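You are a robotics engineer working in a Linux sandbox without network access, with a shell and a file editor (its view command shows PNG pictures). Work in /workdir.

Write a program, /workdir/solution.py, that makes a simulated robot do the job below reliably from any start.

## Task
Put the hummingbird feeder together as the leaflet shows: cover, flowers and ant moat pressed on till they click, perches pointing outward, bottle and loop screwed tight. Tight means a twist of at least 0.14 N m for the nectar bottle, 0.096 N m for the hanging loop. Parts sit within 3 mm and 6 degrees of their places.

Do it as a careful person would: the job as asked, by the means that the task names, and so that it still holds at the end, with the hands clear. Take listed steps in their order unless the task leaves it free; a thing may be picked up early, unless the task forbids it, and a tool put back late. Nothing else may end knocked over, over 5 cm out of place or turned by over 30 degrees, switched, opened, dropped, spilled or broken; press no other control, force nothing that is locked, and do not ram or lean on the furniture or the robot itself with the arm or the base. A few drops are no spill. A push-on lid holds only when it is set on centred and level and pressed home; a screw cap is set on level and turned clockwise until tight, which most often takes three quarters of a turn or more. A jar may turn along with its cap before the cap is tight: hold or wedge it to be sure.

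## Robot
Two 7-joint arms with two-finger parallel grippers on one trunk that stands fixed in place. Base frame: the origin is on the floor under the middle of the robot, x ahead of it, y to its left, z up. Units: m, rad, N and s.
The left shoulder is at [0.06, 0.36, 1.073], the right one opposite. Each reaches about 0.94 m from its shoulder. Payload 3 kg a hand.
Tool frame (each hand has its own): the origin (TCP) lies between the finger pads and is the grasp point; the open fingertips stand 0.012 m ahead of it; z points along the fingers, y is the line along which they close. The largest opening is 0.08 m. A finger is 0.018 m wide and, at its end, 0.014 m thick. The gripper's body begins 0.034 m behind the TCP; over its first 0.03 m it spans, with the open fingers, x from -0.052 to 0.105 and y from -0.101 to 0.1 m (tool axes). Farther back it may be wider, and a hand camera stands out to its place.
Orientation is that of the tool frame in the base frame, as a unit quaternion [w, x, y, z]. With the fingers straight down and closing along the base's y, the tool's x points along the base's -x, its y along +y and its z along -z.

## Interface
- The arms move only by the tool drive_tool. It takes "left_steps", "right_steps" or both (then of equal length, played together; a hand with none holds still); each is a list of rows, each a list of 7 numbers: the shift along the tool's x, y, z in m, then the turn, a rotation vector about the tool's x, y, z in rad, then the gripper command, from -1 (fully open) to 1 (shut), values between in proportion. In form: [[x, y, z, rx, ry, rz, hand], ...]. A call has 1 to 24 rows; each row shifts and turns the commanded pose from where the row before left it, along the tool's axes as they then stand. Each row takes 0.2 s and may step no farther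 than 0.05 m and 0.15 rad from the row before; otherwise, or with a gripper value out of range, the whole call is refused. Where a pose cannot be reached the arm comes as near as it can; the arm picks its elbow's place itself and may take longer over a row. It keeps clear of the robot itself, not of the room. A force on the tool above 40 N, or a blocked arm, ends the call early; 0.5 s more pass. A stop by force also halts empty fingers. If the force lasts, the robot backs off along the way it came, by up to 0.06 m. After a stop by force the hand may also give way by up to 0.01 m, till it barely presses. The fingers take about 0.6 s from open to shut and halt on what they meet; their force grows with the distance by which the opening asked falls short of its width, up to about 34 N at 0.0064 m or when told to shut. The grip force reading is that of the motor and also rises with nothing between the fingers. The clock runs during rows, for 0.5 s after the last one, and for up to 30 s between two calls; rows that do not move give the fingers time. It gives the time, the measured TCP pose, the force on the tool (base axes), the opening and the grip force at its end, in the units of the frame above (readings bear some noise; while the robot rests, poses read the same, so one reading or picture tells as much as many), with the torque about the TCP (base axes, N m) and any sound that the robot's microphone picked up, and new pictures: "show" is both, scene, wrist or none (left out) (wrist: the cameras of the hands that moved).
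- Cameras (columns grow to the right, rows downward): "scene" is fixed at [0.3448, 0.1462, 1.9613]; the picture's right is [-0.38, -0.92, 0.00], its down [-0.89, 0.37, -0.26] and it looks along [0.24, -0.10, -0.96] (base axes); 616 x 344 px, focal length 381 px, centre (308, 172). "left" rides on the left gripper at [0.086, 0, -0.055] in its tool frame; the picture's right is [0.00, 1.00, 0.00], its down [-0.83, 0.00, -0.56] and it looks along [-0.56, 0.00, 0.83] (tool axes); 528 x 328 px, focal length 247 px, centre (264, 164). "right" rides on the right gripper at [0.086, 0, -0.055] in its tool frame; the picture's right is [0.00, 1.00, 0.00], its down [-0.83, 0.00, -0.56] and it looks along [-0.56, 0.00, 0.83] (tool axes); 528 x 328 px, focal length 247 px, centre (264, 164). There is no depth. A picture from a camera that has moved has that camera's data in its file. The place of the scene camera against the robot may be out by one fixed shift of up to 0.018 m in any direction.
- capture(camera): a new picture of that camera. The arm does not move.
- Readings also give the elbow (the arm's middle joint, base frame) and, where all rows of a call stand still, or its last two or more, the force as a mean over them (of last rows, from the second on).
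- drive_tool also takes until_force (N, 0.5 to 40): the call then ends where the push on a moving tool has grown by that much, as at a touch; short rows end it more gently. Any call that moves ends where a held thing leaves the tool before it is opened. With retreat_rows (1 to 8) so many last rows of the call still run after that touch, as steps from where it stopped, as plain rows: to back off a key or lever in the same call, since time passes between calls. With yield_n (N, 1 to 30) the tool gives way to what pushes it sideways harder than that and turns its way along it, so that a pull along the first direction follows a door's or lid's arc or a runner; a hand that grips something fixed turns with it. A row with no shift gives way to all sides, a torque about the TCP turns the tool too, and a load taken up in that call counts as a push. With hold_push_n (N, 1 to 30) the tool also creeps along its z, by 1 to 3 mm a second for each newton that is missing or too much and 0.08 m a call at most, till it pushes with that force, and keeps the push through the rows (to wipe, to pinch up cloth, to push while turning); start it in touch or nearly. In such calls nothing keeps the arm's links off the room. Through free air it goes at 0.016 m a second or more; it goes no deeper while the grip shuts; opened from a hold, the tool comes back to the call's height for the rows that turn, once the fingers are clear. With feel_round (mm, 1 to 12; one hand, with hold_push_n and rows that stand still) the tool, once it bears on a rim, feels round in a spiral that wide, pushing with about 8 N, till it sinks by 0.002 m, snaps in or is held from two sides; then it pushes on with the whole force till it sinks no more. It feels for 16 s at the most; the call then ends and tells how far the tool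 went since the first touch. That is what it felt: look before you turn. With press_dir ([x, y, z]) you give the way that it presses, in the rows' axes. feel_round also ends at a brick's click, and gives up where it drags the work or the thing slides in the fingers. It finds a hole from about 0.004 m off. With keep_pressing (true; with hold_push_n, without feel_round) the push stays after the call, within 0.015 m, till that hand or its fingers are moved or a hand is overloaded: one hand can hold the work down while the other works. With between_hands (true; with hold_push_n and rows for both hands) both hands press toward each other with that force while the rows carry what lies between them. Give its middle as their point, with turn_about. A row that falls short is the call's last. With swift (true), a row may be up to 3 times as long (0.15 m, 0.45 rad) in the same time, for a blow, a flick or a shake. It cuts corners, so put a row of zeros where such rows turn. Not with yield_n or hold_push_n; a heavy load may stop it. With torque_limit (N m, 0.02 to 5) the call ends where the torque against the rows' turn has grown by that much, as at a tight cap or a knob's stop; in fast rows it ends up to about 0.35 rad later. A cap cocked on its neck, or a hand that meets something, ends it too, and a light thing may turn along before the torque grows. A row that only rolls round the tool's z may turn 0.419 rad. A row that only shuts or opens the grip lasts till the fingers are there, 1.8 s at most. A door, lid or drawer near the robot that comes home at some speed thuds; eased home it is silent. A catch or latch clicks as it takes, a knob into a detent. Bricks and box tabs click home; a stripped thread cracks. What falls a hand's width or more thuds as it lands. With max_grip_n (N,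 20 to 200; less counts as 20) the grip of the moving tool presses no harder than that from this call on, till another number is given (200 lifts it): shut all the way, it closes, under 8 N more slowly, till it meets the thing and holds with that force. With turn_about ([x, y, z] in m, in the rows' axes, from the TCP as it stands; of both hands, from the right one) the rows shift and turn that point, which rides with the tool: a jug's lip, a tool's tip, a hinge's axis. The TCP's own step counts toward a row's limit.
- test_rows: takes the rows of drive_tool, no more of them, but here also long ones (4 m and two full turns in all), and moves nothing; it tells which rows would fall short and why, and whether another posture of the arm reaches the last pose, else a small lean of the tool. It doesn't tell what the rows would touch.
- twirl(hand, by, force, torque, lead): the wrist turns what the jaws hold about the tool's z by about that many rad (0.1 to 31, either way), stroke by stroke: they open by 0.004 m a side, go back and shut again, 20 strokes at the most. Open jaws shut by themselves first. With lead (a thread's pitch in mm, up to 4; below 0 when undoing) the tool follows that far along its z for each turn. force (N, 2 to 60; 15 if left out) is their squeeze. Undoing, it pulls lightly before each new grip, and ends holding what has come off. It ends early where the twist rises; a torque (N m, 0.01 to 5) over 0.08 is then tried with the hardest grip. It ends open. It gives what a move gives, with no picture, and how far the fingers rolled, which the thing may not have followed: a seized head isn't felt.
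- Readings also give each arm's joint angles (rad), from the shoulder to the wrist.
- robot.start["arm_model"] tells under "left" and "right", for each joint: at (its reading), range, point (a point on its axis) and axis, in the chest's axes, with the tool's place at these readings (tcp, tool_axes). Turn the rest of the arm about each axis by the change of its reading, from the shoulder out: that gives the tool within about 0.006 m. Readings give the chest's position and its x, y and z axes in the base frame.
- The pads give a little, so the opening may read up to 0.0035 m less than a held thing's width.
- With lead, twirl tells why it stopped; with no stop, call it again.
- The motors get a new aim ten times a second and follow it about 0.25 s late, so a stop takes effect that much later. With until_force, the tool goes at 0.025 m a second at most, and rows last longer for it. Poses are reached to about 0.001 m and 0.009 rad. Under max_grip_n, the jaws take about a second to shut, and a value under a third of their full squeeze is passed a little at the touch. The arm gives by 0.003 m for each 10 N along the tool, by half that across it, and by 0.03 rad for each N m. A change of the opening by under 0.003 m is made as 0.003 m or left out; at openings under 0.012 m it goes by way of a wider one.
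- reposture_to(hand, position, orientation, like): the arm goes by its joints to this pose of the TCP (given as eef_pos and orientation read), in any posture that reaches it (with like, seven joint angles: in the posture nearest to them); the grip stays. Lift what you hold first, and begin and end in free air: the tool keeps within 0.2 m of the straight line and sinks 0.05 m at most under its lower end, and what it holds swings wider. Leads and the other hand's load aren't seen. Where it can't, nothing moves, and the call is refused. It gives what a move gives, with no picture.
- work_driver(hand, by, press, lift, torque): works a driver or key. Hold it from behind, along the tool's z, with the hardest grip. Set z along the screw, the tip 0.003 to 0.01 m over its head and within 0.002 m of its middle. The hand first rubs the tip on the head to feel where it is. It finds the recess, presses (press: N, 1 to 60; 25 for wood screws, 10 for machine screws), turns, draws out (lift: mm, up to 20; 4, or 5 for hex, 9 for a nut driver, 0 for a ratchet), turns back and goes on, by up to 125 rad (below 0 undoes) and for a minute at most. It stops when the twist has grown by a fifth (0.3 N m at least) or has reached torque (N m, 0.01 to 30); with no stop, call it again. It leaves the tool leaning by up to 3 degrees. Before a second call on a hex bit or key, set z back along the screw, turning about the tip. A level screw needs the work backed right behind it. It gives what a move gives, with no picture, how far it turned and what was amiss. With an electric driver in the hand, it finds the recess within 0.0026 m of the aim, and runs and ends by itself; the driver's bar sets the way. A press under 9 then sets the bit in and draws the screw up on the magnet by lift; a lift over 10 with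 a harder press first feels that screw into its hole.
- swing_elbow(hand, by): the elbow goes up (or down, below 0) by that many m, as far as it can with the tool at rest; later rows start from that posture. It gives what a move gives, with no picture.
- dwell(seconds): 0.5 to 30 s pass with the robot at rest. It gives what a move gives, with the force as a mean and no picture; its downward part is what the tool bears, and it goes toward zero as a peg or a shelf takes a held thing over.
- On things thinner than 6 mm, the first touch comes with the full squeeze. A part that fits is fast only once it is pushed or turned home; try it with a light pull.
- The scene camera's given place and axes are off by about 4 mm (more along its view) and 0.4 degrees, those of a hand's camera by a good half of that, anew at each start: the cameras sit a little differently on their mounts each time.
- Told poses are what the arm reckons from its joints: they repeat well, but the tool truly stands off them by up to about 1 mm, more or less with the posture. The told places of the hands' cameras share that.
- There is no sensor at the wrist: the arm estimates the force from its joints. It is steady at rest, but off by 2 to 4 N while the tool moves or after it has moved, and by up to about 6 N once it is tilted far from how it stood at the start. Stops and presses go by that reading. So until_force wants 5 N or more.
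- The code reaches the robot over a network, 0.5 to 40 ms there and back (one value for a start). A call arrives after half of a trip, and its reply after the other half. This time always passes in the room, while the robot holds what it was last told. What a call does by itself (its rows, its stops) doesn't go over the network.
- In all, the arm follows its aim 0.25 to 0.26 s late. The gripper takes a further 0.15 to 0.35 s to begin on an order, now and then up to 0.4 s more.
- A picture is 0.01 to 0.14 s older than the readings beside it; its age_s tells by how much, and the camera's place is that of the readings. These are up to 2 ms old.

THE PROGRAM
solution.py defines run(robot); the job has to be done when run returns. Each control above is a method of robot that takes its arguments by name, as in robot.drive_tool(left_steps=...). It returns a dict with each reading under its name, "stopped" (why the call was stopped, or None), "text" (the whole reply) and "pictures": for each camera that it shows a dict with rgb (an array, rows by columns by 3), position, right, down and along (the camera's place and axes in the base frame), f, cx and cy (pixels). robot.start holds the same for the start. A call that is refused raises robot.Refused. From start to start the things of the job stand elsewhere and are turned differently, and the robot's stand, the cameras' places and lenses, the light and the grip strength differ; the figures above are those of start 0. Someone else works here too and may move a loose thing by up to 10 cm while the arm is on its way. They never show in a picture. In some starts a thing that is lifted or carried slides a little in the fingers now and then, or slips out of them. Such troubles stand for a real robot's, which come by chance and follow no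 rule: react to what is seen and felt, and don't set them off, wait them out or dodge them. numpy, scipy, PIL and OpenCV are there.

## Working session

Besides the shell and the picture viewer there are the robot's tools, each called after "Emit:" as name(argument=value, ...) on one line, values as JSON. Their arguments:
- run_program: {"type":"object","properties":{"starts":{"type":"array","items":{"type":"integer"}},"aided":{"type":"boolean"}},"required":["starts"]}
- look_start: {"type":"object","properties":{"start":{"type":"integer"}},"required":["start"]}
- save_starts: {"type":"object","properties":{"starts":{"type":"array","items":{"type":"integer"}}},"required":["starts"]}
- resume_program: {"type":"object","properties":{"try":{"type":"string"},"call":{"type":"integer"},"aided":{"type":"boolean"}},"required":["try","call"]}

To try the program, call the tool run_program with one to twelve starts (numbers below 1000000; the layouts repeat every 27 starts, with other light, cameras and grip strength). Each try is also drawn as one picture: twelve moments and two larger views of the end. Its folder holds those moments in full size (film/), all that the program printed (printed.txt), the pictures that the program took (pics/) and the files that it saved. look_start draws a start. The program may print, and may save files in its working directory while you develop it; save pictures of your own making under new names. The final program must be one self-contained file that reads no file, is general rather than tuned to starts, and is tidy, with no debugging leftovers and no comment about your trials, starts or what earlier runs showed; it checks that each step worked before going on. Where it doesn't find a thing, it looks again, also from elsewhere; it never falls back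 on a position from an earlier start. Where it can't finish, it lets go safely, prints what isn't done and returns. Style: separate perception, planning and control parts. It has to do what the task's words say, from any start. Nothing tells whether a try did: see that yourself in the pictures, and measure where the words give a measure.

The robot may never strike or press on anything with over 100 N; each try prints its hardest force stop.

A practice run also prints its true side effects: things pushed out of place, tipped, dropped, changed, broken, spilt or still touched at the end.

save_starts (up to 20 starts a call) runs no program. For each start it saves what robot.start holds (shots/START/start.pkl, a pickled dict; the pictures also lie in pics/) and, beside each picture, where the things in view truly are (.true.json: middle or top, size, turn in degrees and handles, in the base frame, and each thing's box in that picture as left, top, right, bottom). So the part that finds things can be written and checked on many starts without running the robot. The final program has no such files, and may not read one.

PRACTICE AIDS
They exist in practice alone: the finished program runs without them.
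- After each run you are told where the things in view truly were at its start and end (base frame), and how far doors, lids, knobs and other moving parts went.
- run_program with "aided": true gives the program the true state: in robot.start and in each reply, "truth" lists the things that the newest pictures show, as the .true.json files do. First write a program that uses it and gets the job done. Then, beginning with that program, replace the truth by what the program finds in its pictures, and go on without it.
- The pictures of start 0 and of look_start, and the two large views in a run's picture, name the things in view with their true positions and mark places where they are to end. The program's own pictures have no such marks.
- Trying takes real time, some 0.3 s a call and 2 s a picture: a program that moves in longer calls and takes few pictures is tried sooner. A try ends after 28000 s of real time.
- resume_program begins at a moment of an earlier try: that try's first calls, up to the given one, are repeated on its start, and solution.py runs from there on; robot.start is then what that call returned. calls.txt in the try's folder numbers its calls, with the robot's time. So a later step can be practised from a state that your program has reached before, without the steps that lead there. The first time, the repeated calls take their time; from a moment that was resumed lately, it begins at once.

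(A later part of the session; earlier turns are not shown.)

```bash
cd /workdir/dev; wc -l src/*; cat src/00_geometry.py src/10_parts.py
```

```text
   118 src/00_geometry.py
   189 src/10_parts.py
   815 src/20_perception.py
   533 src/30_planning.py
   128 src/40_control.py
   356 src/50_job.py
  2139 total
"""Puts the hummingbird feeder together in the order of its leaflet.

Perception  finds the top, the leaflet and the parts in the hand cameras' pictures.
Planning    chooses grasps, places and ways that the arms reach and that touch nothing else.
Control     moves the arms, picks, presses and screws, and checks every step.

Lengths are in metres and angles in degrees. A pose is a 4 x 4 matrix.
"""
import contextlib
import itertools
import math
from collections import Counter, namedtuple
from functools import cache, cached_property

import cv2
import numpy as np
from scipy.spatial import ConvexHull, KDTree
from scipy.spatial.transform import Rotation

# ======================================================================================
# Geometry
# ======================================================================================

X, Y, Z = np.eye(3)


def frame(position=(0, 0, 0), axes=np.eye(3)):
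    pose = np.eye(4)
    pose[:3, :3], pose[:3, 3] = axes, position
    return pose


def rotation(vector):
    """The rotation matrix of a rotation vector given in rad."""
    return cv2.Rodrigues(np.asarray(vector, float))[0]


def rotation_vector(axes):
    return Rotation.from_matrix(axes).as_rotvec()


def turn(axis, angle):
    return frame(axes=rotation(axis * math.radians(angle)))


def inverse(pose):
    return np.linalg.inv(pose)


def moved(pose, points):
    return points @ pose[:3, :3].T + pose[:3, 3]


def shifted(pose, shift):
    return frame(shift) @ pose


def raised(pose, height):
    return shifted(pose, height * Z)


def turned(pose, angle, centre=None):
    """The pose turned about the vertical through a centre, by default its own origin."""
    centre = pose[:3, 3] if centre is None else centre
    return frame(centre) @ turn(Z, angle) @ frame(-centre) @ pose


def azimuth(vector):
    return math.degrees(math.atan2(vector[1], vector[0]))


def polar(radius, angle):
    return radius * np.array([math.cos(math.radians(angle)), math.sin(math.radians(angle)), 0])


def wrapped(angle, period=360):
    return (angle + period / 2) % period - period / 2


def unit(vector):
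    return vector / max(np.linalg.norm(vector), 1e-12)


def angle_between(a, b):
    return math.degrees(math.acos(np.clip(unit(a) @ unit(b), -1, 1)))


def apart(a, b):
    """The horizontal distance between two points."""
    return math.hypot(a[0] - b[0], a[1] - b[1])


def within(pose, other, distance, angle):
    change = inverse(pose) @ other
    return np.linalg.norm(change[:3, 3]) < distance and np.linalg.norm(rotation_vector(change[:3, :3])) < math.radians(angle)


def box(xs, ys, zs):
    return np.array(list(itertools.product(xs, ys, zs)), float)


def lathe(profile, sides=48):
    """Points on the rings (radius, height) of a body of revolution."""
    a = np.arange(sides) * 2 * np.pi / sides
    return np.vstack([np.c_[r * np.cos(a), r * np.sin(a), np.full(sides, z)] for r, z in profile])


def capsule(a, b, radius):
    k = np.arange(48) + 0.5
    z = 1 - k / 24
    ball = radius * np.c_[np.sqrt(1 - z * z) * np.cos(2.4 * k), np.sqrt(1 - z * z) * np.sin(2.4 * k), z]
    return np.vstack([ball + a, ball + b])


def around(points, count):
    return [moved(turn(Z, 360 * k / count), points) for k in range(count)]


# ======================================================================================
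# The parts of the kit and the gripper
# ======================================================================================

# A convex piece. Only the outlines of sharp pieces are used to measure a pose.
Solid = namedtuple("Solid", "points colour sharp", defaults=[True])

TAB_RADIUS = 0.0738     # of the square pegs on the base's four tabs
PEG_RADIUS = 0.046      # of the four round pegs on the cover
PEG = lathe([(0.0035, 0.010), (0.0035, 0.017)], 24) + PEG_RADIUS * X
RING_HEIGHT = 0.0252    # of the middle of the loop's ring over the mouth of its nut
RING = [RING_HEIGHT * Z + 0.0115 * np.array([math.cos(a), 0, math.sin(a)]) for a in np.arange(17) * np.pi / 8]


class Kind:
    """A kind of part. Its origin is the middle of its underside as it sits in the feeder."""

    def __init__(self, name, count, colour, symmetry, solids, rest=np.eye(4), spins=(0,), hollow=None):
        self.name, self.count, self.colour, self.solids = name, count, colour, solids
        self.symmetry = symmetry    # the turn after which it looks the same as it lies; 0 if round
        self.rest = rest            # its pose as it lies, from the point of the top under its middle
        self.spins = spins          # the turns about its own axis in which it lies as well
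        self.hollow = hollow        # tells by radius and height where the fingers can reach into it
        self.points = np.vstack([solid.points for solid in solids])
        self.radius = np.linalg.norm(moved(rest, self.points)[:, :2], axis=1).max()

    @cached_property
    def cloud(self):
        """Points a few millimetres apart that fill the part."""
        random = np.random.default_rng(0)
        mixed = [self.points]
        for solid in self.solids:
            a, b = solid.points[random.integers(len(solid.points), size=(2, 3000))]
            mixed.append(a + (b - a) * random.random((3000, 1)))
        mixed = np.vstack(mixed)
        if self.hollow:
            mixed = mixed[~self.hollow(np.hypot(mixed[:, 0], mixed[:, 1]), mixed[:, 2])]
        step = 0.003 if self.radius < 0.035 else 0.007
        return mixed[np.unique(np.round(mixed / step), axis=0, return_index=True)[1]]

    @cached_property
    def middle(self):
        return self.cloud.mean(axis=0)

    @cached_property
    def rests(self):
        return np.array([self.rest @ turn(Z, spin) for spin in self.spins])

    def lean(self, up):
        """How far the part is from lying as it should, when these directions of its own frame point up."""
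        return np.degrees(np.arccos(np.clip(up @ self.rests[:, 2, :3].T, -1, 1).max(axis=-1)))

    def toppled(self, ups):
        """The directions that point up once the part, let go with some others up, has come to rest."""
        hull = self.points[ConvexHull(self.points).vertices] - self.middle
        for _ in range(100):
            lowest = hull[(ups @ hull.T).argmin(axis=1)]
            lever = lowest - ups * (lowest * ups).sum(axis=1, keepdims=True)
            ups = ups + 0.03 * lever / (np.linalg.norm(lever, axis=1, keepdims=True) + 0.0005)
            ups /= np.linalg.norm(ups, axis=1, keepdims=True)
        return ups

    def laid(self, pose, height):
        """The nearest pose in which the part lies as it should on a top at some height."""
        rest = self.rests[(self.rests[:, 2, :3] @ pose[2, :3]).argmax()]
        level = turn(Z, azimuth((pose @ inverse(rest))[:3, 0])) @ self.rest
        return shifted(level, (moved(pose, self.middle) - moved(level, self.middle)) * (X + Y) + height * Z)


BASE = Kind("base", 1, "red", 90, [
    Solid(lathe([(0.062, 0.025), (0.062, 0.0257)], 96), "red"),
    Solid(lathe([(0.056, 0.001), (0.0612, 0.010), (0.0615, 0.024)]), "red", False),
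    *(Solid(tab, "red") for tab in around(box((0.05, 0.0812), (-0.0074, 0.0074), (0, 0.0059)), 4)),
    *(Solid(peg, "red") for peg in around(box((-0.0028, 0.0028), (-0.0028, 0.0028), (0.006, 0.0169))
                                          + TAB_RADIUS * X, 4))],
    hollow=lambda radius, height: (height > 0.002) & (radius < 0.054 + 0.2 * height))
PERCH = Kind("perch", 4, "black", 360, [
    Solid(box((-0.0067, 0.0067), (-0.0068, 0.0068), (0.0002, 0.0166)), "black"),
    Solid(box((0, 0.0265), (-0.0021, 0.0021), (0.0004, 0.0045)), "black"),
    Solid(capsule((0.0265, -0.0155, 0.0025), (0.0265, 0.0155, 0.0025), 0.0025), "black")])
COVER = Kind("cover", 1, "red", 0, [
    Solid(lathe([(0.0628, 0.007), (0.0628, 0.008)], 96), "red"),
    Solid(lathe([(0.058, 0.001), (0.061, 0.010)]), "red", False),
    Solid(lathe([(0.0245, 0.010), (0.0245, 0.027)]), "red", False),
    *(Solid(peg, "red", False) for peg in around(PEG, 4))])
FLOWER = Kind("flower", 4, "yellow", 72, [
    Solid(lathe([(0.0088, 0.0003), (0.0088, 0.0113)], 32), "yellow"),
    *(Solid(petal, "yellow") for petal in around(lathe([(0.006, 0.0123), (0.006, 0.0141)], 24) + 0.0076 * X, 5))])
BOTTLE = Kind("bottle", 1, "clear", 360, [
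    Solid(lathe([(0.0212, 0), (0.0212, 0.0194)]), "clear"),
    Solid(lathe([(0.0212, 0.0194), (0.028, 0.0306), (0.028, 0.0932), (0.0209, 0.1059)]), "clear"),
    Solid(lathe([(0.0136, 0.1059), (0.0136, 0.1085)]), "red"),
    Solid(lathe([(0.0035, 0.1085), (0.0035, 0.118)], 24), "red")],
    rest=frame((-0.059, 0, 0.0277)) @ turn(Y, 90), spins=range(0, 360, 5))
MOAT = Kind("moat", 1, "green", 0, [
    Solid(lathe([(0.0216, 0), (0.024, 0.0043), (0.0249, 0.011), (0.0258, 0.0234)], 64), "green"),
    Solid(lathe([(0.003, 0.026), (0.003, 0.035)], 16), "metal", False)])
LOOP = Kind("loop", 1, "black", 360, [
    Solid(lathe([(0.0098, 0), (0.0098, 0.0113)], 24), "black"),
    *(Solid(capsule(a, b, 0.0026), "black") for a, b in zip(RING, RING[1:]))],
    rest=frame((-0.018, 0, 0.0133)) @ turn(Y, 106) @ turn(Z, 90), spins=(0, 12, -12, 24, -24, 180, 192, 168, 204, 156))
KINDS = (BASE, PERCH, COVER, FLOWER, BOTTLE, MOAT, LOOP)

# How a part joins the one it sits on. Lead, entry and rest are its heights over its seat when it first meets that
# part, when it has surely found its way, and when it has slid on. From there it is left, or pressed till it
# clicks, or screwed down by a depth in so many turns under a press.
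Joint = namedtuple("Joint", "onto lead entry rest clicks depth turns press", defaults=[0, False, 0, 0, 0])
JOINTS = {PERCH: Joint(BASE, 0.0116, 0.003),
          COVER: Joint(BASE, 0.008, 0.005, 0.002, clicks=True),
          FLOWER: Joint(COVER, 0.0075, 0.0045, 0.0015, clicks=True),
          BOTTLE: Joint(COVER, 0.0092, 0.0046, depth=0.008, turns=2, press=22),
          MOAT: Joint(BOTTLE, 0.0105, 0.006, 0.0013, clicks=True),
          LOOP: Joint(MOAT, 0.007, 0.004, depth=0.003, turns=3, press=16)}


def seats(kind):
    """The poses at which a part may be put on, in the frame of the part it sits on."""
    if kind is PERCH:
        return [turn(Z, angle) @ frame((TAB_RADIUS, 0, 0.006)) for angle in range(0, 360, 90)]
    if kind is COVER:       # a little anticlockwise, as it gives way when the bottle is tightened
        return [frame(0.022 * Z) @ turn(Z, angle + 1.5) for angle in range(0, 360, 90)]
    if kind is FLOWER:
        return [frame(polar(PEG_RADIUS, angle) + 0.0095 * Z) @ turn(Z, petal)
                for angle in range(0, 360, 90) for petal in range(0, 360, 72)]
    height = {BOTTLE: 0.018, MOAT: 0.1075, LOOP: 0.029}[kind]
    return [frame(height * Z) @ turn(Z, angle) for angle in range(0, 360, 15)]


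class Part:
    def __init__(self, kind, pose, doubtful=False):
        self.kind, self.pose = kind, pose
        self.doubtful = doubtful    # whether it may have fallen since it was last seen from close by
        self.askew = False          # whether it lies on the wrong side, or on another part

    @property
    def position(self):
        return self.pose[:3, 3]

    @property
    def middle(self):
        return moved(self.pose, self.kind.middle)

    @property
    def cloud(self):
        return moved(self.pose, self.kind.cloud)

    @property
    def footing(self):
        """For a part that lies on the top: the level frame under its middle."""
        return self.pose @ inverse(self.kind.rest)

    @property
    def spot(self):
        """For a part that lies on the top: the point under the middle of its bulk."""
        return np.append(self.middle[:2], self.footing[2, 3])

    def solids(self):
        return [solid._replace(points=moved(self.pose, solid.points)) for solid in self.kind.solids]


CAMERA = np.array([0.086, 0, -0.055])       # in the tool's frame
CAMERA_AIM = np.array([-0.562, 0, 0.827])
FULL_OPENING = 0.08


def finger_shapes(opening):
    """The fingers' pads and shanks as convex pieces in the tool's frame."""
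    pad = box((-0.0095, 0.0095), (-0.0005, 0.0145), (-0.0065, 0.0125))
    shank = np.vstack([box((-0.01, 0.01), (0.007, 0.016), (-0.004,)),
                       box((-0.011, 0.011), (0.011, 0.028), (-0.02, -0.04))])
    return [(piece + opening / 2 * Y) * (1, side, 1) for piece in (pad, shank) for side in (-1, 1)]


def gripper_boxes(opening):
    """The gripper as boxes [box, axis, low or high] in the tool's frame; the first two are the pads."""
    half = opening / 2
    fingers = [((-0.009, 0.009), sorted((side * (half + inner), side * (half + outer))), span)
               for inner, outer, span in ((0, 0.014, (-0.006, 0.012)), (0.008, 0.026, (-0.034, -0.008)))
               for side in (-1, 1)]
    return np.array(fingers + [
        ((-0.021, 0.021), (-0.101, 0.101), (-0.066, -0.034)),       # body
        ((-0.032, 0.032), (-0.101, 0.101), (-0.107, -0.066)),
        ((-0.052, -0.020), (-0.019, 0.019), (-0.078, -0.042)),      # box on its back
        ((0.073, 0.106), (-0.015, 0.015), (-0.078, -0.044)),        # camera
        ((0.030, 0.080), (-0.005, 0.005), (-0.097, -0.065)),        # camera's stalk
        ((-0.025, 0.025), (-0.090, 0.090), (-0.150, -0.107)),       # wrist
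        ((-0.046, 0.046), (-0.046, 0.046), (-0.270, -0.107))])
```

```bash
cd /workdir/dev; cat src/20_perception.py | head -420
```

```text
# ======================================================================================
# Perception
# ======================================================================================

class Trouble(Exception):
    """A step that cannot be done as things stand."""


class View:
    """A picture of a hand camera, with the pose of the camera and of the fingers in it."""

    def __init__(self, rgb, focal, centre, camera, fingers):
        self.rgb, self.focal, self.camera, self.fingers = rgb, focal, camera, fingers
        self.centre = np.array(centre) - 0.5
        self.white = np.median(rgb[::4, ::4].reshape(-1, 3), axis=0)

    @property
    def eye(self):
        return self.camera[:3, 3]

    def local(self, points):
        return (points - self.eye) @ self.camera[:3, :3]

    def project(self, points):
        local = self.local(points)
        return local[..., :2] / np.maximum(local[..., 2:], 0.005) * self.focal + self.centre

    def rays(self, pixels):
        return np.c_[(pixels - self.centre) / self.focal, np.ones(len(pixels))] @ self.camera[:3, :3].T

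    def at_height(self, pixels, height):
        rays = self.rays(pixels)
        return self.eye + rays * ((height - self.eye[2]) / np.minimum(rays[:, 2:], -1e-3))

    def shows(self, pixels, border=2):
        return ((pixels >= border) & (pixels < np.array(self.rgb.shape[1::-1]) - 1 - border)).all(axis=-1)

    def silhouette(self, shape):
        """Pixels that span what lies in front of the camera of a convex shape."""
        depth = self.local(shape)[:, 2:] - 0.02
        front = depth[:, 0] > 0
        a, b, depth_a, depth_b = shape[front, None], shape[~front], depth[front, None], depth[~front]
        cuts = a + (b - a) * depth_a / (depth_a - depth_b)
        return self.project(np.vstack([shape[front], cuts.reshape(-1, 3)]))

    def mask(self, shapes, grow=0):
        return fill(self.rgb.shape[:2], [self.silhouette(shape) for shape in shapes], grow)

    @cached_property
    def finger_mask(self):
        return self.mask(self.fingers, grow=2)

    def balance_on(self, top):
        """Takes the colour of the top as white."""
        pixels = self.project(top.free_points)
        pixels = pixels[self.shows(pixels)].round().astype(int)
        pixels = pixels[~self.finger_mask[pixels[:, 1], pixels[:, 0]]]
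        colours = self.rgb[pixels[:, 1], pixels[:, 0]].astype(float)
        colours = colours[colours.min(axis=1, initial=255) > 0.55 * colours.max(axis=1, initial=0)]
        if len(colours) > 30:
            self.white = np.median(colours, axis=0)
            self.__dict__.pop("balanced", None)

    @cached_property
    def balanced(self):
        return cv2.GaussianBlur(self.rgb.astype(np.float32), (0, 0), 0.6) / np.maximum(self.white, 1).astype(np.float32)


def fill(size, polygons, grow=0):
    """The mask of the convex hulls of some sets of pixels."""
    mask = np.zeros(size, np.uint8)
    for pixels in filter(len, polygons):
        corners = np.round(np.clip(pixels, -8000, 8000) * 16).astype(np.int32)
        cv2.fillConvexPoly(mask, cv2.convexHull(corners), 1, cv2.LINE_8, 4)
    if grow:
        mask = cv2.dilate(mask, disc(grow))
    return mask.astype(bool)


def disc(radius):
    return cv2.getStructuringElement(cv2.MORPH_ELLIPSE, (2 * radius + 1,) * 2)


def sample(image, pixels):
    pixels = pixels.astype(np.float32)
    return cv2.remap(image, pixels[..., 0], pixels[..., 1], cv2.INTER_LINEAR, borderMode=cv2.BORDER_REPLICATE)


def contrast(colours, colour):
    """A measure that is higher on a thing of this colour than beside it."""
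    r, g, b = np.moveaxis(colours, -1, 0)
    if colour == "black":
        return colours.min(axis=-1) - 2 * colours.max(axis=-1)
    return {"red": r - g, "yellow": g - b, "green": 0.5 * g - r, "clear": 2.5 * b - 1.5 * r}[colour]


def hue_maps(image):
    """For red, yellow and green: from -1 where the image is not of that colour to 1 where it is."""
    r, g, b = cv2.split(image)
    redness, yellowness = (r - g) / (r + g + 0.08), (g - b) / (g + b + 0.08)
    maps = {"red": redness - 0.40, "green": -redness - 0.14,
            "yellow": np.minimum(yellowness - 0.33, 0.16 - np.abs(redness - 0.08))}
    return {colour: np.clip(value / 0.07, -1, 1) for colour, value in maps.items()}


# ---------------------------------------------------------------- the top and the leaflet

LEAFLET_WIDTH, LEAFLET_HEIGHT = 0.42, 0.27


class Top:
    """The top of the dresser: a level rectangle with a wall behind it and the leaflet on it."""

    WALL_GAP = 0.012

    def __init__(self, pose, depth, width, leaflet):
        self.pose = pose                    # at the front right corner, x to the back, y to the left
        self.size = np.array([depth, width])
        self.leaflet = leaflet              # the corners of the sheet, foot first

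    @property
    def height(self):
        return self.pose[2, 3]

    def local(self, points):
        return (points - self.pose[:3, 3]) @ self.pose[:3, :3]

    def inset(self, points):
        """How far points lie within the edges."""
        local = self.local(points)[..., :2]
        return np.minimum(local, self.size - local).min(axis=-1)

    def leaflet_gap(self, points):
        """How far points lie from the part of the top that the leaflet stands over."""
        corners, local = self.local(self.leaflet)[:, :2], self.local(points)[..., :2]
        return np.linalg.norm(local - np.clip(local, corners.min(axis=0), corners.max(axis=0)), axis=-1)

    def grid(self, step):
        xs, ys = (np.arange(step, size, step) for size in self.size)
        return moved(self.pose, box(xs, ys, (0,)))

    @cached_property
    def free_points(self):
        points = self.grid(0.01)
        return points[self.leaflet_gap(points) > 0.01]

    @cached_property
    def leaflet_cloud(self):
        """Points on the sheet, on the plate that it stands on and about the prop behind its middle."""
        foot_a, foot_b, head_b, head_a = self.leaflet
        sheet = np.linspace(np.linspace(foot_a, foot_b, 43), np.linspace(head_a, head_b, 43), 34)
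        plate = sheet * (1, 1, 0) + (self.height + 0.002) * Z
        prop = np.linspace(plate, sheet, 16)[:, :, 8:-8]
        return np.vstack([points.reshape(-1, 3) for points in (sheet, plate, prop[:, :, [0, -1]], prop[:, -1])])


def triangulate_marks(views):
    """Points in space whose marks are recognised in two views."""
    finder, matcher = cv2.SIFT_create(contrastThreshold=0.02), cv2.BFMatcher()
    marks = [finder.detectAndCompute(cv2.cvtColor(view.rgb, cv2.COLOR_RGB2GRAY), (~view.finger_mask).astype(np.uint8))
             for view in views]
    points = [np.zeros((0, 3))]
    for (a, (keys_a, codes_a)), (b, (keys_b, codes_b)) in itertools.combinations(zip(views, marks), 2):
        if min(len(keys_a), len(keys_b)) < 3 or np.linalg.norm(a.eye - b.eye) < 0.08:
            continue
        pairs = [m for m, second in matcher.knnMatch(codes_a, codes_b, 2) if m.distance < 0.8 * second.distance]
        if not pairs:
            continue
        rays_a = a.rays(np.array([keys_a[m.queryIdx].pt for m in pairs]))
        rays_b = b.rays(np.array([keys_b[m.trainIdx].pt for m in pairs]))
        across = np.cross(rays_a, rays_b)
        size = np.maximum((across ** 2).sum(axis=1), 1e-9)
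        depth = (np.cross(b.eye - a.eye, rays_b) * across).sum(axis=1) / size
        miss = np.abs(across @ (b.eye - a.eye)) / np.sqrt(size)
        points.append((a.eye + rays_a * depth[:, None])[(miss < 0.006) & (depth > 0.1) & (depth < 1)])
    return np.vstack(points)


def brightness(views, points, hiding=()):
    """For each view the logarithm of the blue channel at a grid of points; not a number where they are unseen."""
    layers = []
    for view in views:
        pixels = view.project(points)
        hidden = sample((view.finger_mask | view.mask(hiding)).astype(np.float32), pixels) > 0
        layers.append(np.where(view.shows(pixels) & ~hidden, np.log(sample(view.balanced[..., 2], pixels) + 0.05), np.nan))
    return np.array(layers)


def fall_profile(layers, axis):
    """The mean fall of brightness along an axis of the grid, across each of its inner lines."""
    fall = np.moveaxis(layers, axis + 1, 0)
    fall = np.clip(fall[:-2] - fall[2:], -0.6, 0.6)
    return np.nansum(fall, axis=(1, 2)) / (np.isfinite(fall).sum(axis=(1, 2)) + 40)


def find_sheet_plane(views):
    """A point and the normal of the leaning plane that holds the most marks: that of the leaflet."""
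    points = triangulate_marks(views)
    best = np.zeros(len(points), bool)
    for a, b, c in np.random.default_rng(0).choice(points, (1500, 3)) if len(points) else ():
        normal = unit(np.cross(b - a, c - a))
        near = np.abs((points - a) @ normal) < 0.006
        if 0.3 < abs(normal[2]) < 0.9 and near.sum() > best.sum():
            best = near
    if best.sum() < 20:
        raise Trouble("the leaflet is not in sight")
    middle = points[best].mean(axis=0)
    return middle, np.linalg.svd(points[best] - middle, full_matrices=False)[2][2]


def find_top_height(views, middle, normal):
    """The height at which the yellow and green specks of different views fall on each other, off the leaflet's plane."""
    specks = []
    for view in views:
        maps = hue_maps(view.balanced)
        mask = ((maps["yellow"] > 0) | (maps["green"] > 0)) & ~view.finger_mask
        _, _, stats, centres = cv2.connectedComponentsWithStats(mask.astype(np.uint8))
        specks.append(centres[1:][stats[1:, cv2.CC_STAT_AREA] > 25])
    heights = np.arange(0.5, min(view.eye[2] for view in views) - 0.15, 0.002)
    votes = np.zeros(len(heights))
    for k, height in enumerate(heights):
        points = [view.at_height(pixels, height) for view, pixels in zip(views, specks)]
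        points = [some[np.abs((some - middle) @ normal) > 0.015] for some in points]
        for a, b in itertools.combinations(points, 2):
            votes[k] += np.exp(-((a[:, None] - b) ** 2).sum(axis=2) / 0.006 ** 2).sum()
    if votes.max() < 4:
        raise Trouble("the parts are not in sight")
    return heights[votes.argmax()] - 0.010


def find_leaflet(views, height, middle, normal):
    """The corners of the leaning sheet in its plane, a little oversize."""
    across = unit(np.cross(Z, normal))
    upward = np.cross(normal, across)
    middle = middle + upward * (height - middle[2]) / upward[2]
    sideways, slope = np.arange(-0.45, 0.45, 0.004), LEAFLET_HEIGHT / upward[2]
    points = middle + sideways[:, None, None] * across + np.linspace(0.1, 0.9, 30)[:, None] * slope * upward
    falls = np.abs(fall_profile(brightness(views, points), 0))
    span = round(LEAFLET_WIDTH / 0.004)
    falls = np.convolve(falls, np.ones(3), "same")
    side = sideways[(falls[:-span] + falls[span:]).argmax() + 1]
    return np.array([middle + (side + s) * across + u * upward for s, u in (
        (-0.004, 0), (LEAFLET_WIDTH + 0.004, 0), (LEAFLET_WIDTH + 0.004, slope), (-0.004, slope))])


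def find_top(views):
    """The top, whose edges are the first steps to the dark band on the way out from its middle."""
    plane = find_sheet_plane(views)
    height = find_top_height(views, *plane)
    leaflet = find_leaflet(views, height, *plane)
    foot = leaflet[:2].mean(axis=0)
    step, xs, ys = 0.003, np.arange(-0.5, 0.5, 0.003), np.arange(-1.0, 1.0, 0.003)

    def steps(yaw):
        points = moved(frame(foot) @ turn(Z, yaw), box(xs, ys, (0,)))
        return brightness(views, points.reshape(len(xs), len(ys), 3), [leaflet])

    def edge(falls, places, start, way):
        order = np.arange(len(falls))[::way]
        order = order[(places[order + 1] - start) * way > 0]
        strong = way * falls[order] > 0.5 * (way * falls[order]).max()
        first = order[strong.argmax():][:4]
        return places[first[(way * falls[first]).argmax()] + 1]

    lean = azimuth(leaflet[3] - leaflet[0])
    near = np.abs(ys - np.clip(ys, -0.4, 0.1)) == 0
    yaw = max(lean + np.arange(-3, 3.1, 1.0), key=lambda a: -fall_profile(steps(a)[:, :, near], 0).min())
    layers = steps(yaw)
    front = edge(fall_profile(layers[:, :, near], 0), xs, -0.02, -1)
    falls = fall_profile(layers[:, (xs > front + 0.01) & (xs < -0.01)], 1)
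    right, left = edge(falls, ys, 0, -1), edge(falls, ys, 0, 1)
    back = edge(fall_profile(layers[:, :, (ys > right + 0.01) & (ys < left - 0.01)], 0), xs, 0.05, 1)
    pose = frame(foot) @ turn(Z, yaw) @ frame((front, right, 0))
    return Top(pose, back - front + step, left - right, leaflet)


# ---------------------------------------------------------------- finding parts on the top

Match = namedtuple("Match", "score area seen shift")
Sighting = namedtuple("Sighting", "kind pose score quality weight")


class Plan:
    """A view thrown onto the plane of the top, with a map for each colour. Unseen ground counts as 0."""

    STEP, BORDER = 0.0015, 0.12

    def __init__(self, view, top, hiding=()):
        self.view, self.top = view, top
        xs, ys = (np.arange(-self.BORDER, size + self.BORDER, self.STEP) for size in top.size)
        points = moved(top.pose, np.stack(np.meshgrid(xs, ys, [0.0]), axis=-1)[:, :, 0])
        pixels = view.project(points)
        hidden = view.finger_mask | view.mask([top.leaflet, *hiding], grow=2)
        self.seen = view.shows(pixels) & (sample(hidden.astype(np.float32), pixels) == 0)
        self.on_top = self.seen & (top.inset(points) > 0.003)
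        image = sample(view.balanced, pixels)
        self.maps = {colour: cv2.dilate(value, np.ones((3, 3))) for colour, value in hue_maps(image).items()}
        coloured = cv2.dilate(np.maximum.reduce(list(self.maps.values())), disc(1)) > 0
        light = np.where(self.on_top, image.max(axis=2), 0)
        ground = cv2.morphologyEx(light, cv2.MORPH_CLOSE, np.ones((31, 31), np.uint8))
        self.maps["black"] = np.clip((0.55 - light / (ground + 0.01)) / 0.1, -1, 1) * (self.on_top & ~coloured)
        self.maps["clear"] = self._clear_map(image, coloured)
        self.maps = {colour: (value * self.seen).astype(np.float32) for colour, value in self.maps.items()}

    def _clear_map(self, image, coloured):
        """The bottle is bluer than the ground about it."""
        r, _, b = cv2.split(cv2.GaussianBlur(image, (0, 0), 1.5))
        blue = (b - r) / (b + r + 0.08)
        weight = (self.on_top & ~coloured & (b > 0.4)).astype(np.float32)
        ground = 0
        for _ in range(3):
            ground = cv2.blur(blue * weight, (161, 161)) / (cv2.blur(weight, (161, 161)) + 1e-4)
            weight *= blue - ground < 0.02
        return np.where(coloured, -0.3, np.clip((blue - ground - 0.02) / 0.02, -1, 1))

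    def cells(self, points):
        """Where points appear in the plan."""
        eye = self.view.eye
        scale = (self.top.height - eye[2]) / np.minimum(points[:, 2:] - eye[2], -0.005)
        return (self.top.local(eye + (points - eye) * scale)[:, :2] + self.BORDER) / self.STEP

    def point(self, cell, height):
        ground = moved(self.top.pose, np.append(np.asarray(cell) * self.STEP - self.BORDER, 0))
        return ground + (self.view.eye - ground) * height / (self.view.eye[2] - self.top.height)

    def cover(self, parts, grow=0):
        return fill(self.seen.shape, [self.cells(solid.points) for part in parts for solid in part.solids()], grow)

    def match(self, parts, slack):
        """How well parts agree with the maps at their best shift within the slack."""
        solids = [solid for part in parts for solid in part.solids() if solid.colour in self.maps]
        solids.sort(key=lambda solid: solid.points.mean(axis=0) @ (Z + 0.02 * (self.view.eye - parts[0].position)))
        cells = [self.cells(solid.points) for solid in solids]
        low = np.floor(np.vstack(cells).min(axis=0)).astype(int) - 4
        size = np.ceil(np.vstack(cells).max(axis=0)).astype(int) - low + 5
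        if size.max() > 400:
            return Match(0, 1, 0, np.zeros(3))
        labels, colours = np.zeros(size[::-1], np.uint8), sorted({solid.colour for solid in solids})
        for solid, corners in zip(solids, cells):
            labels[fill(labels.shape, [corners - low])] = colours.index(solid.colour) + 1
        surround = cv2.dilate(labels, disc(4)) > cv2.dilate(labels, disc(1)) * 255.0
        slack = round(slack / self.STEP)
        score = seen = 0
        for label, colour in enumerate(colours, 1):
            stencil = (labels == label).astype(np.float32)
            image = window(self.maps[colour], low - slack, size + 2 * slack)
            emphasis = 3 if colour != parts[0].kind.colour and len(parts) == 1 else 1
            score = score + emphasis * cv2.matchTemplate(image, stencil, cv2.TM_CCORR)
            score = score - cv2.matchTemplate(np.maximum(image, 0), surround.astype(np.float32), cv2.TM_CCORR)
            seen = seen + cv2.matchTemplate((image != 0).astype(np.float32), stencil, cv2.TM_CCORR)
        row, column = np.unravel_index(score.argmax(), score.shape)
        rise = np.mean([solid.points[:, 2].mean() for solid in solids]) - self.top.height
        shift = self.point((column, row), rise) - self.point((slack, slack), rise)
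        return Match(float(score[row, column]), np.count_nonzero(labels), float(seen[row, column]), shift)

    def blot_out(self, parts):
        """Takes parts that are accounted for out of the maps."""
        covered = self.cover(parts, grow=2)
        for value in self.maps.values():
            value[covered] = np.minimum(value[covered], -0.3)

    def patches(self, colour):
        """The points of the top under the patches of a colour."""
        mask = (self.maps[colour] > 0).astype(np.uint8)
        if colour == "clear":
            mask = cv2.morphologyEx(cv2.morphologyEx(mask, cv2.MORPH_CLOSE, disc(3)), cv2.MORPH_OPEN, disc(6))
        count, labels, _, centres = cv2.connectedComponentsWithStats(cv2.dilate(mask, disc(2)))
        areas = np.bincount(labels.ravel(), mask.ravel(), count) * self.STEP ** 2
        least, height = {"red": (20e-4, 0.014), "clear": (12e-4, 0.028), "green": (6e-4, 0.012),
                         "yellow": (1.5e-4, 0.009), "black": (1.2e-4, 0.007)}[colour]
        points = [self.point(centre, height) - height * Z for centre, area in zip(centres[1:], areas[1:]) if area > least]
        return [point for point in points if self.top.inset(point) > -0.01]

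    def identify(self, parts, spot, slack, span):
        """The best sighting near a spot of some parts that belong together, turned within a span."""
        origin = parts[0].spot

        def attempt(angle):
            motion = frame(spot) @ turn(Z, angle) @ frame(-origin)
            match = self.match([Part(part.kind, motion @ part.pose) for part in parts], slack)
            return match.score, angle, match, shifted(motion @ parts[0].pose, match.shift)

        step = min(20 if len(parts) == 1 else 10, span / 8)
        best = max(map(attempt, np.arange(-span / 2, span / 2, step) if span else [0]), key=lambda item: item[0])
        if span:
            best = max(best, *map(attempt, best[1] + step * np.array([-0.5, -0.25, 0.25, 0.5])), key=lambda item: item[0])
        score, _, match, pose = best
        weight = score / match.area / np.linalg.norm(pose[:3, 3] - self.view.eye) ** 0.5
        return Sighting(parts[0].kind, pose, score, score / max(match.seen, 0.5 * match.area), weight)

    def sightings(self):
        """The parts that the view shows."""
        found = []
        for colour in ("red", "green", "yellow", "black", "clear"):
            for spot in self.patches(colour):
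                sighting = max((self.identify([Part(kind, kind.rest)], spot, 0.008 + 0.35 * kind.radius, kind.symmetry)
                                for kind in KINDS if kind.colour == colour), key=lambda item: item.score)
                part = Part(sighting.kind, sighting.pose)
                if sighting.quality > 0.2 and colour == "clear":
                    support = fit_outlines([self.view], [part], [], part.footing, reaches=(5, 3, 2)).support
                    sighting = sighting._replace(weight=sighting.weight * (2 * support) ** 2)
                if sighting.quality > 0.2:
                    found.append(sighting)
                    self.blot_out([part])
        return found


def window(image, low, size):
    """A cut-out of an image, zero beyond its borders."""
    shift = np.array([[1, 0, -low[0]], [0, 1, -low[1]]], np.float32)
    return cv2.warpAffine(image, shift, tuple(int(n) for n in size), flags=cv2.INTER_NEAREST)


def merge(sightings, wanted):
    """Parts from the sightings of several views: of each kind up to the wanted number, the best supported first."""
    groups = []
    for sighting in sorted(sightings, key=lambda item: -item.weight):
        spot = Part(sighting.kind, sighting.pose).middle
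        near = [group for centre, group in groups if group[0].kind.colour == sighting.kind.colour
                and apart(centre, spot) < max(0.02, 0.7 * sighting.kind.radius)]
```

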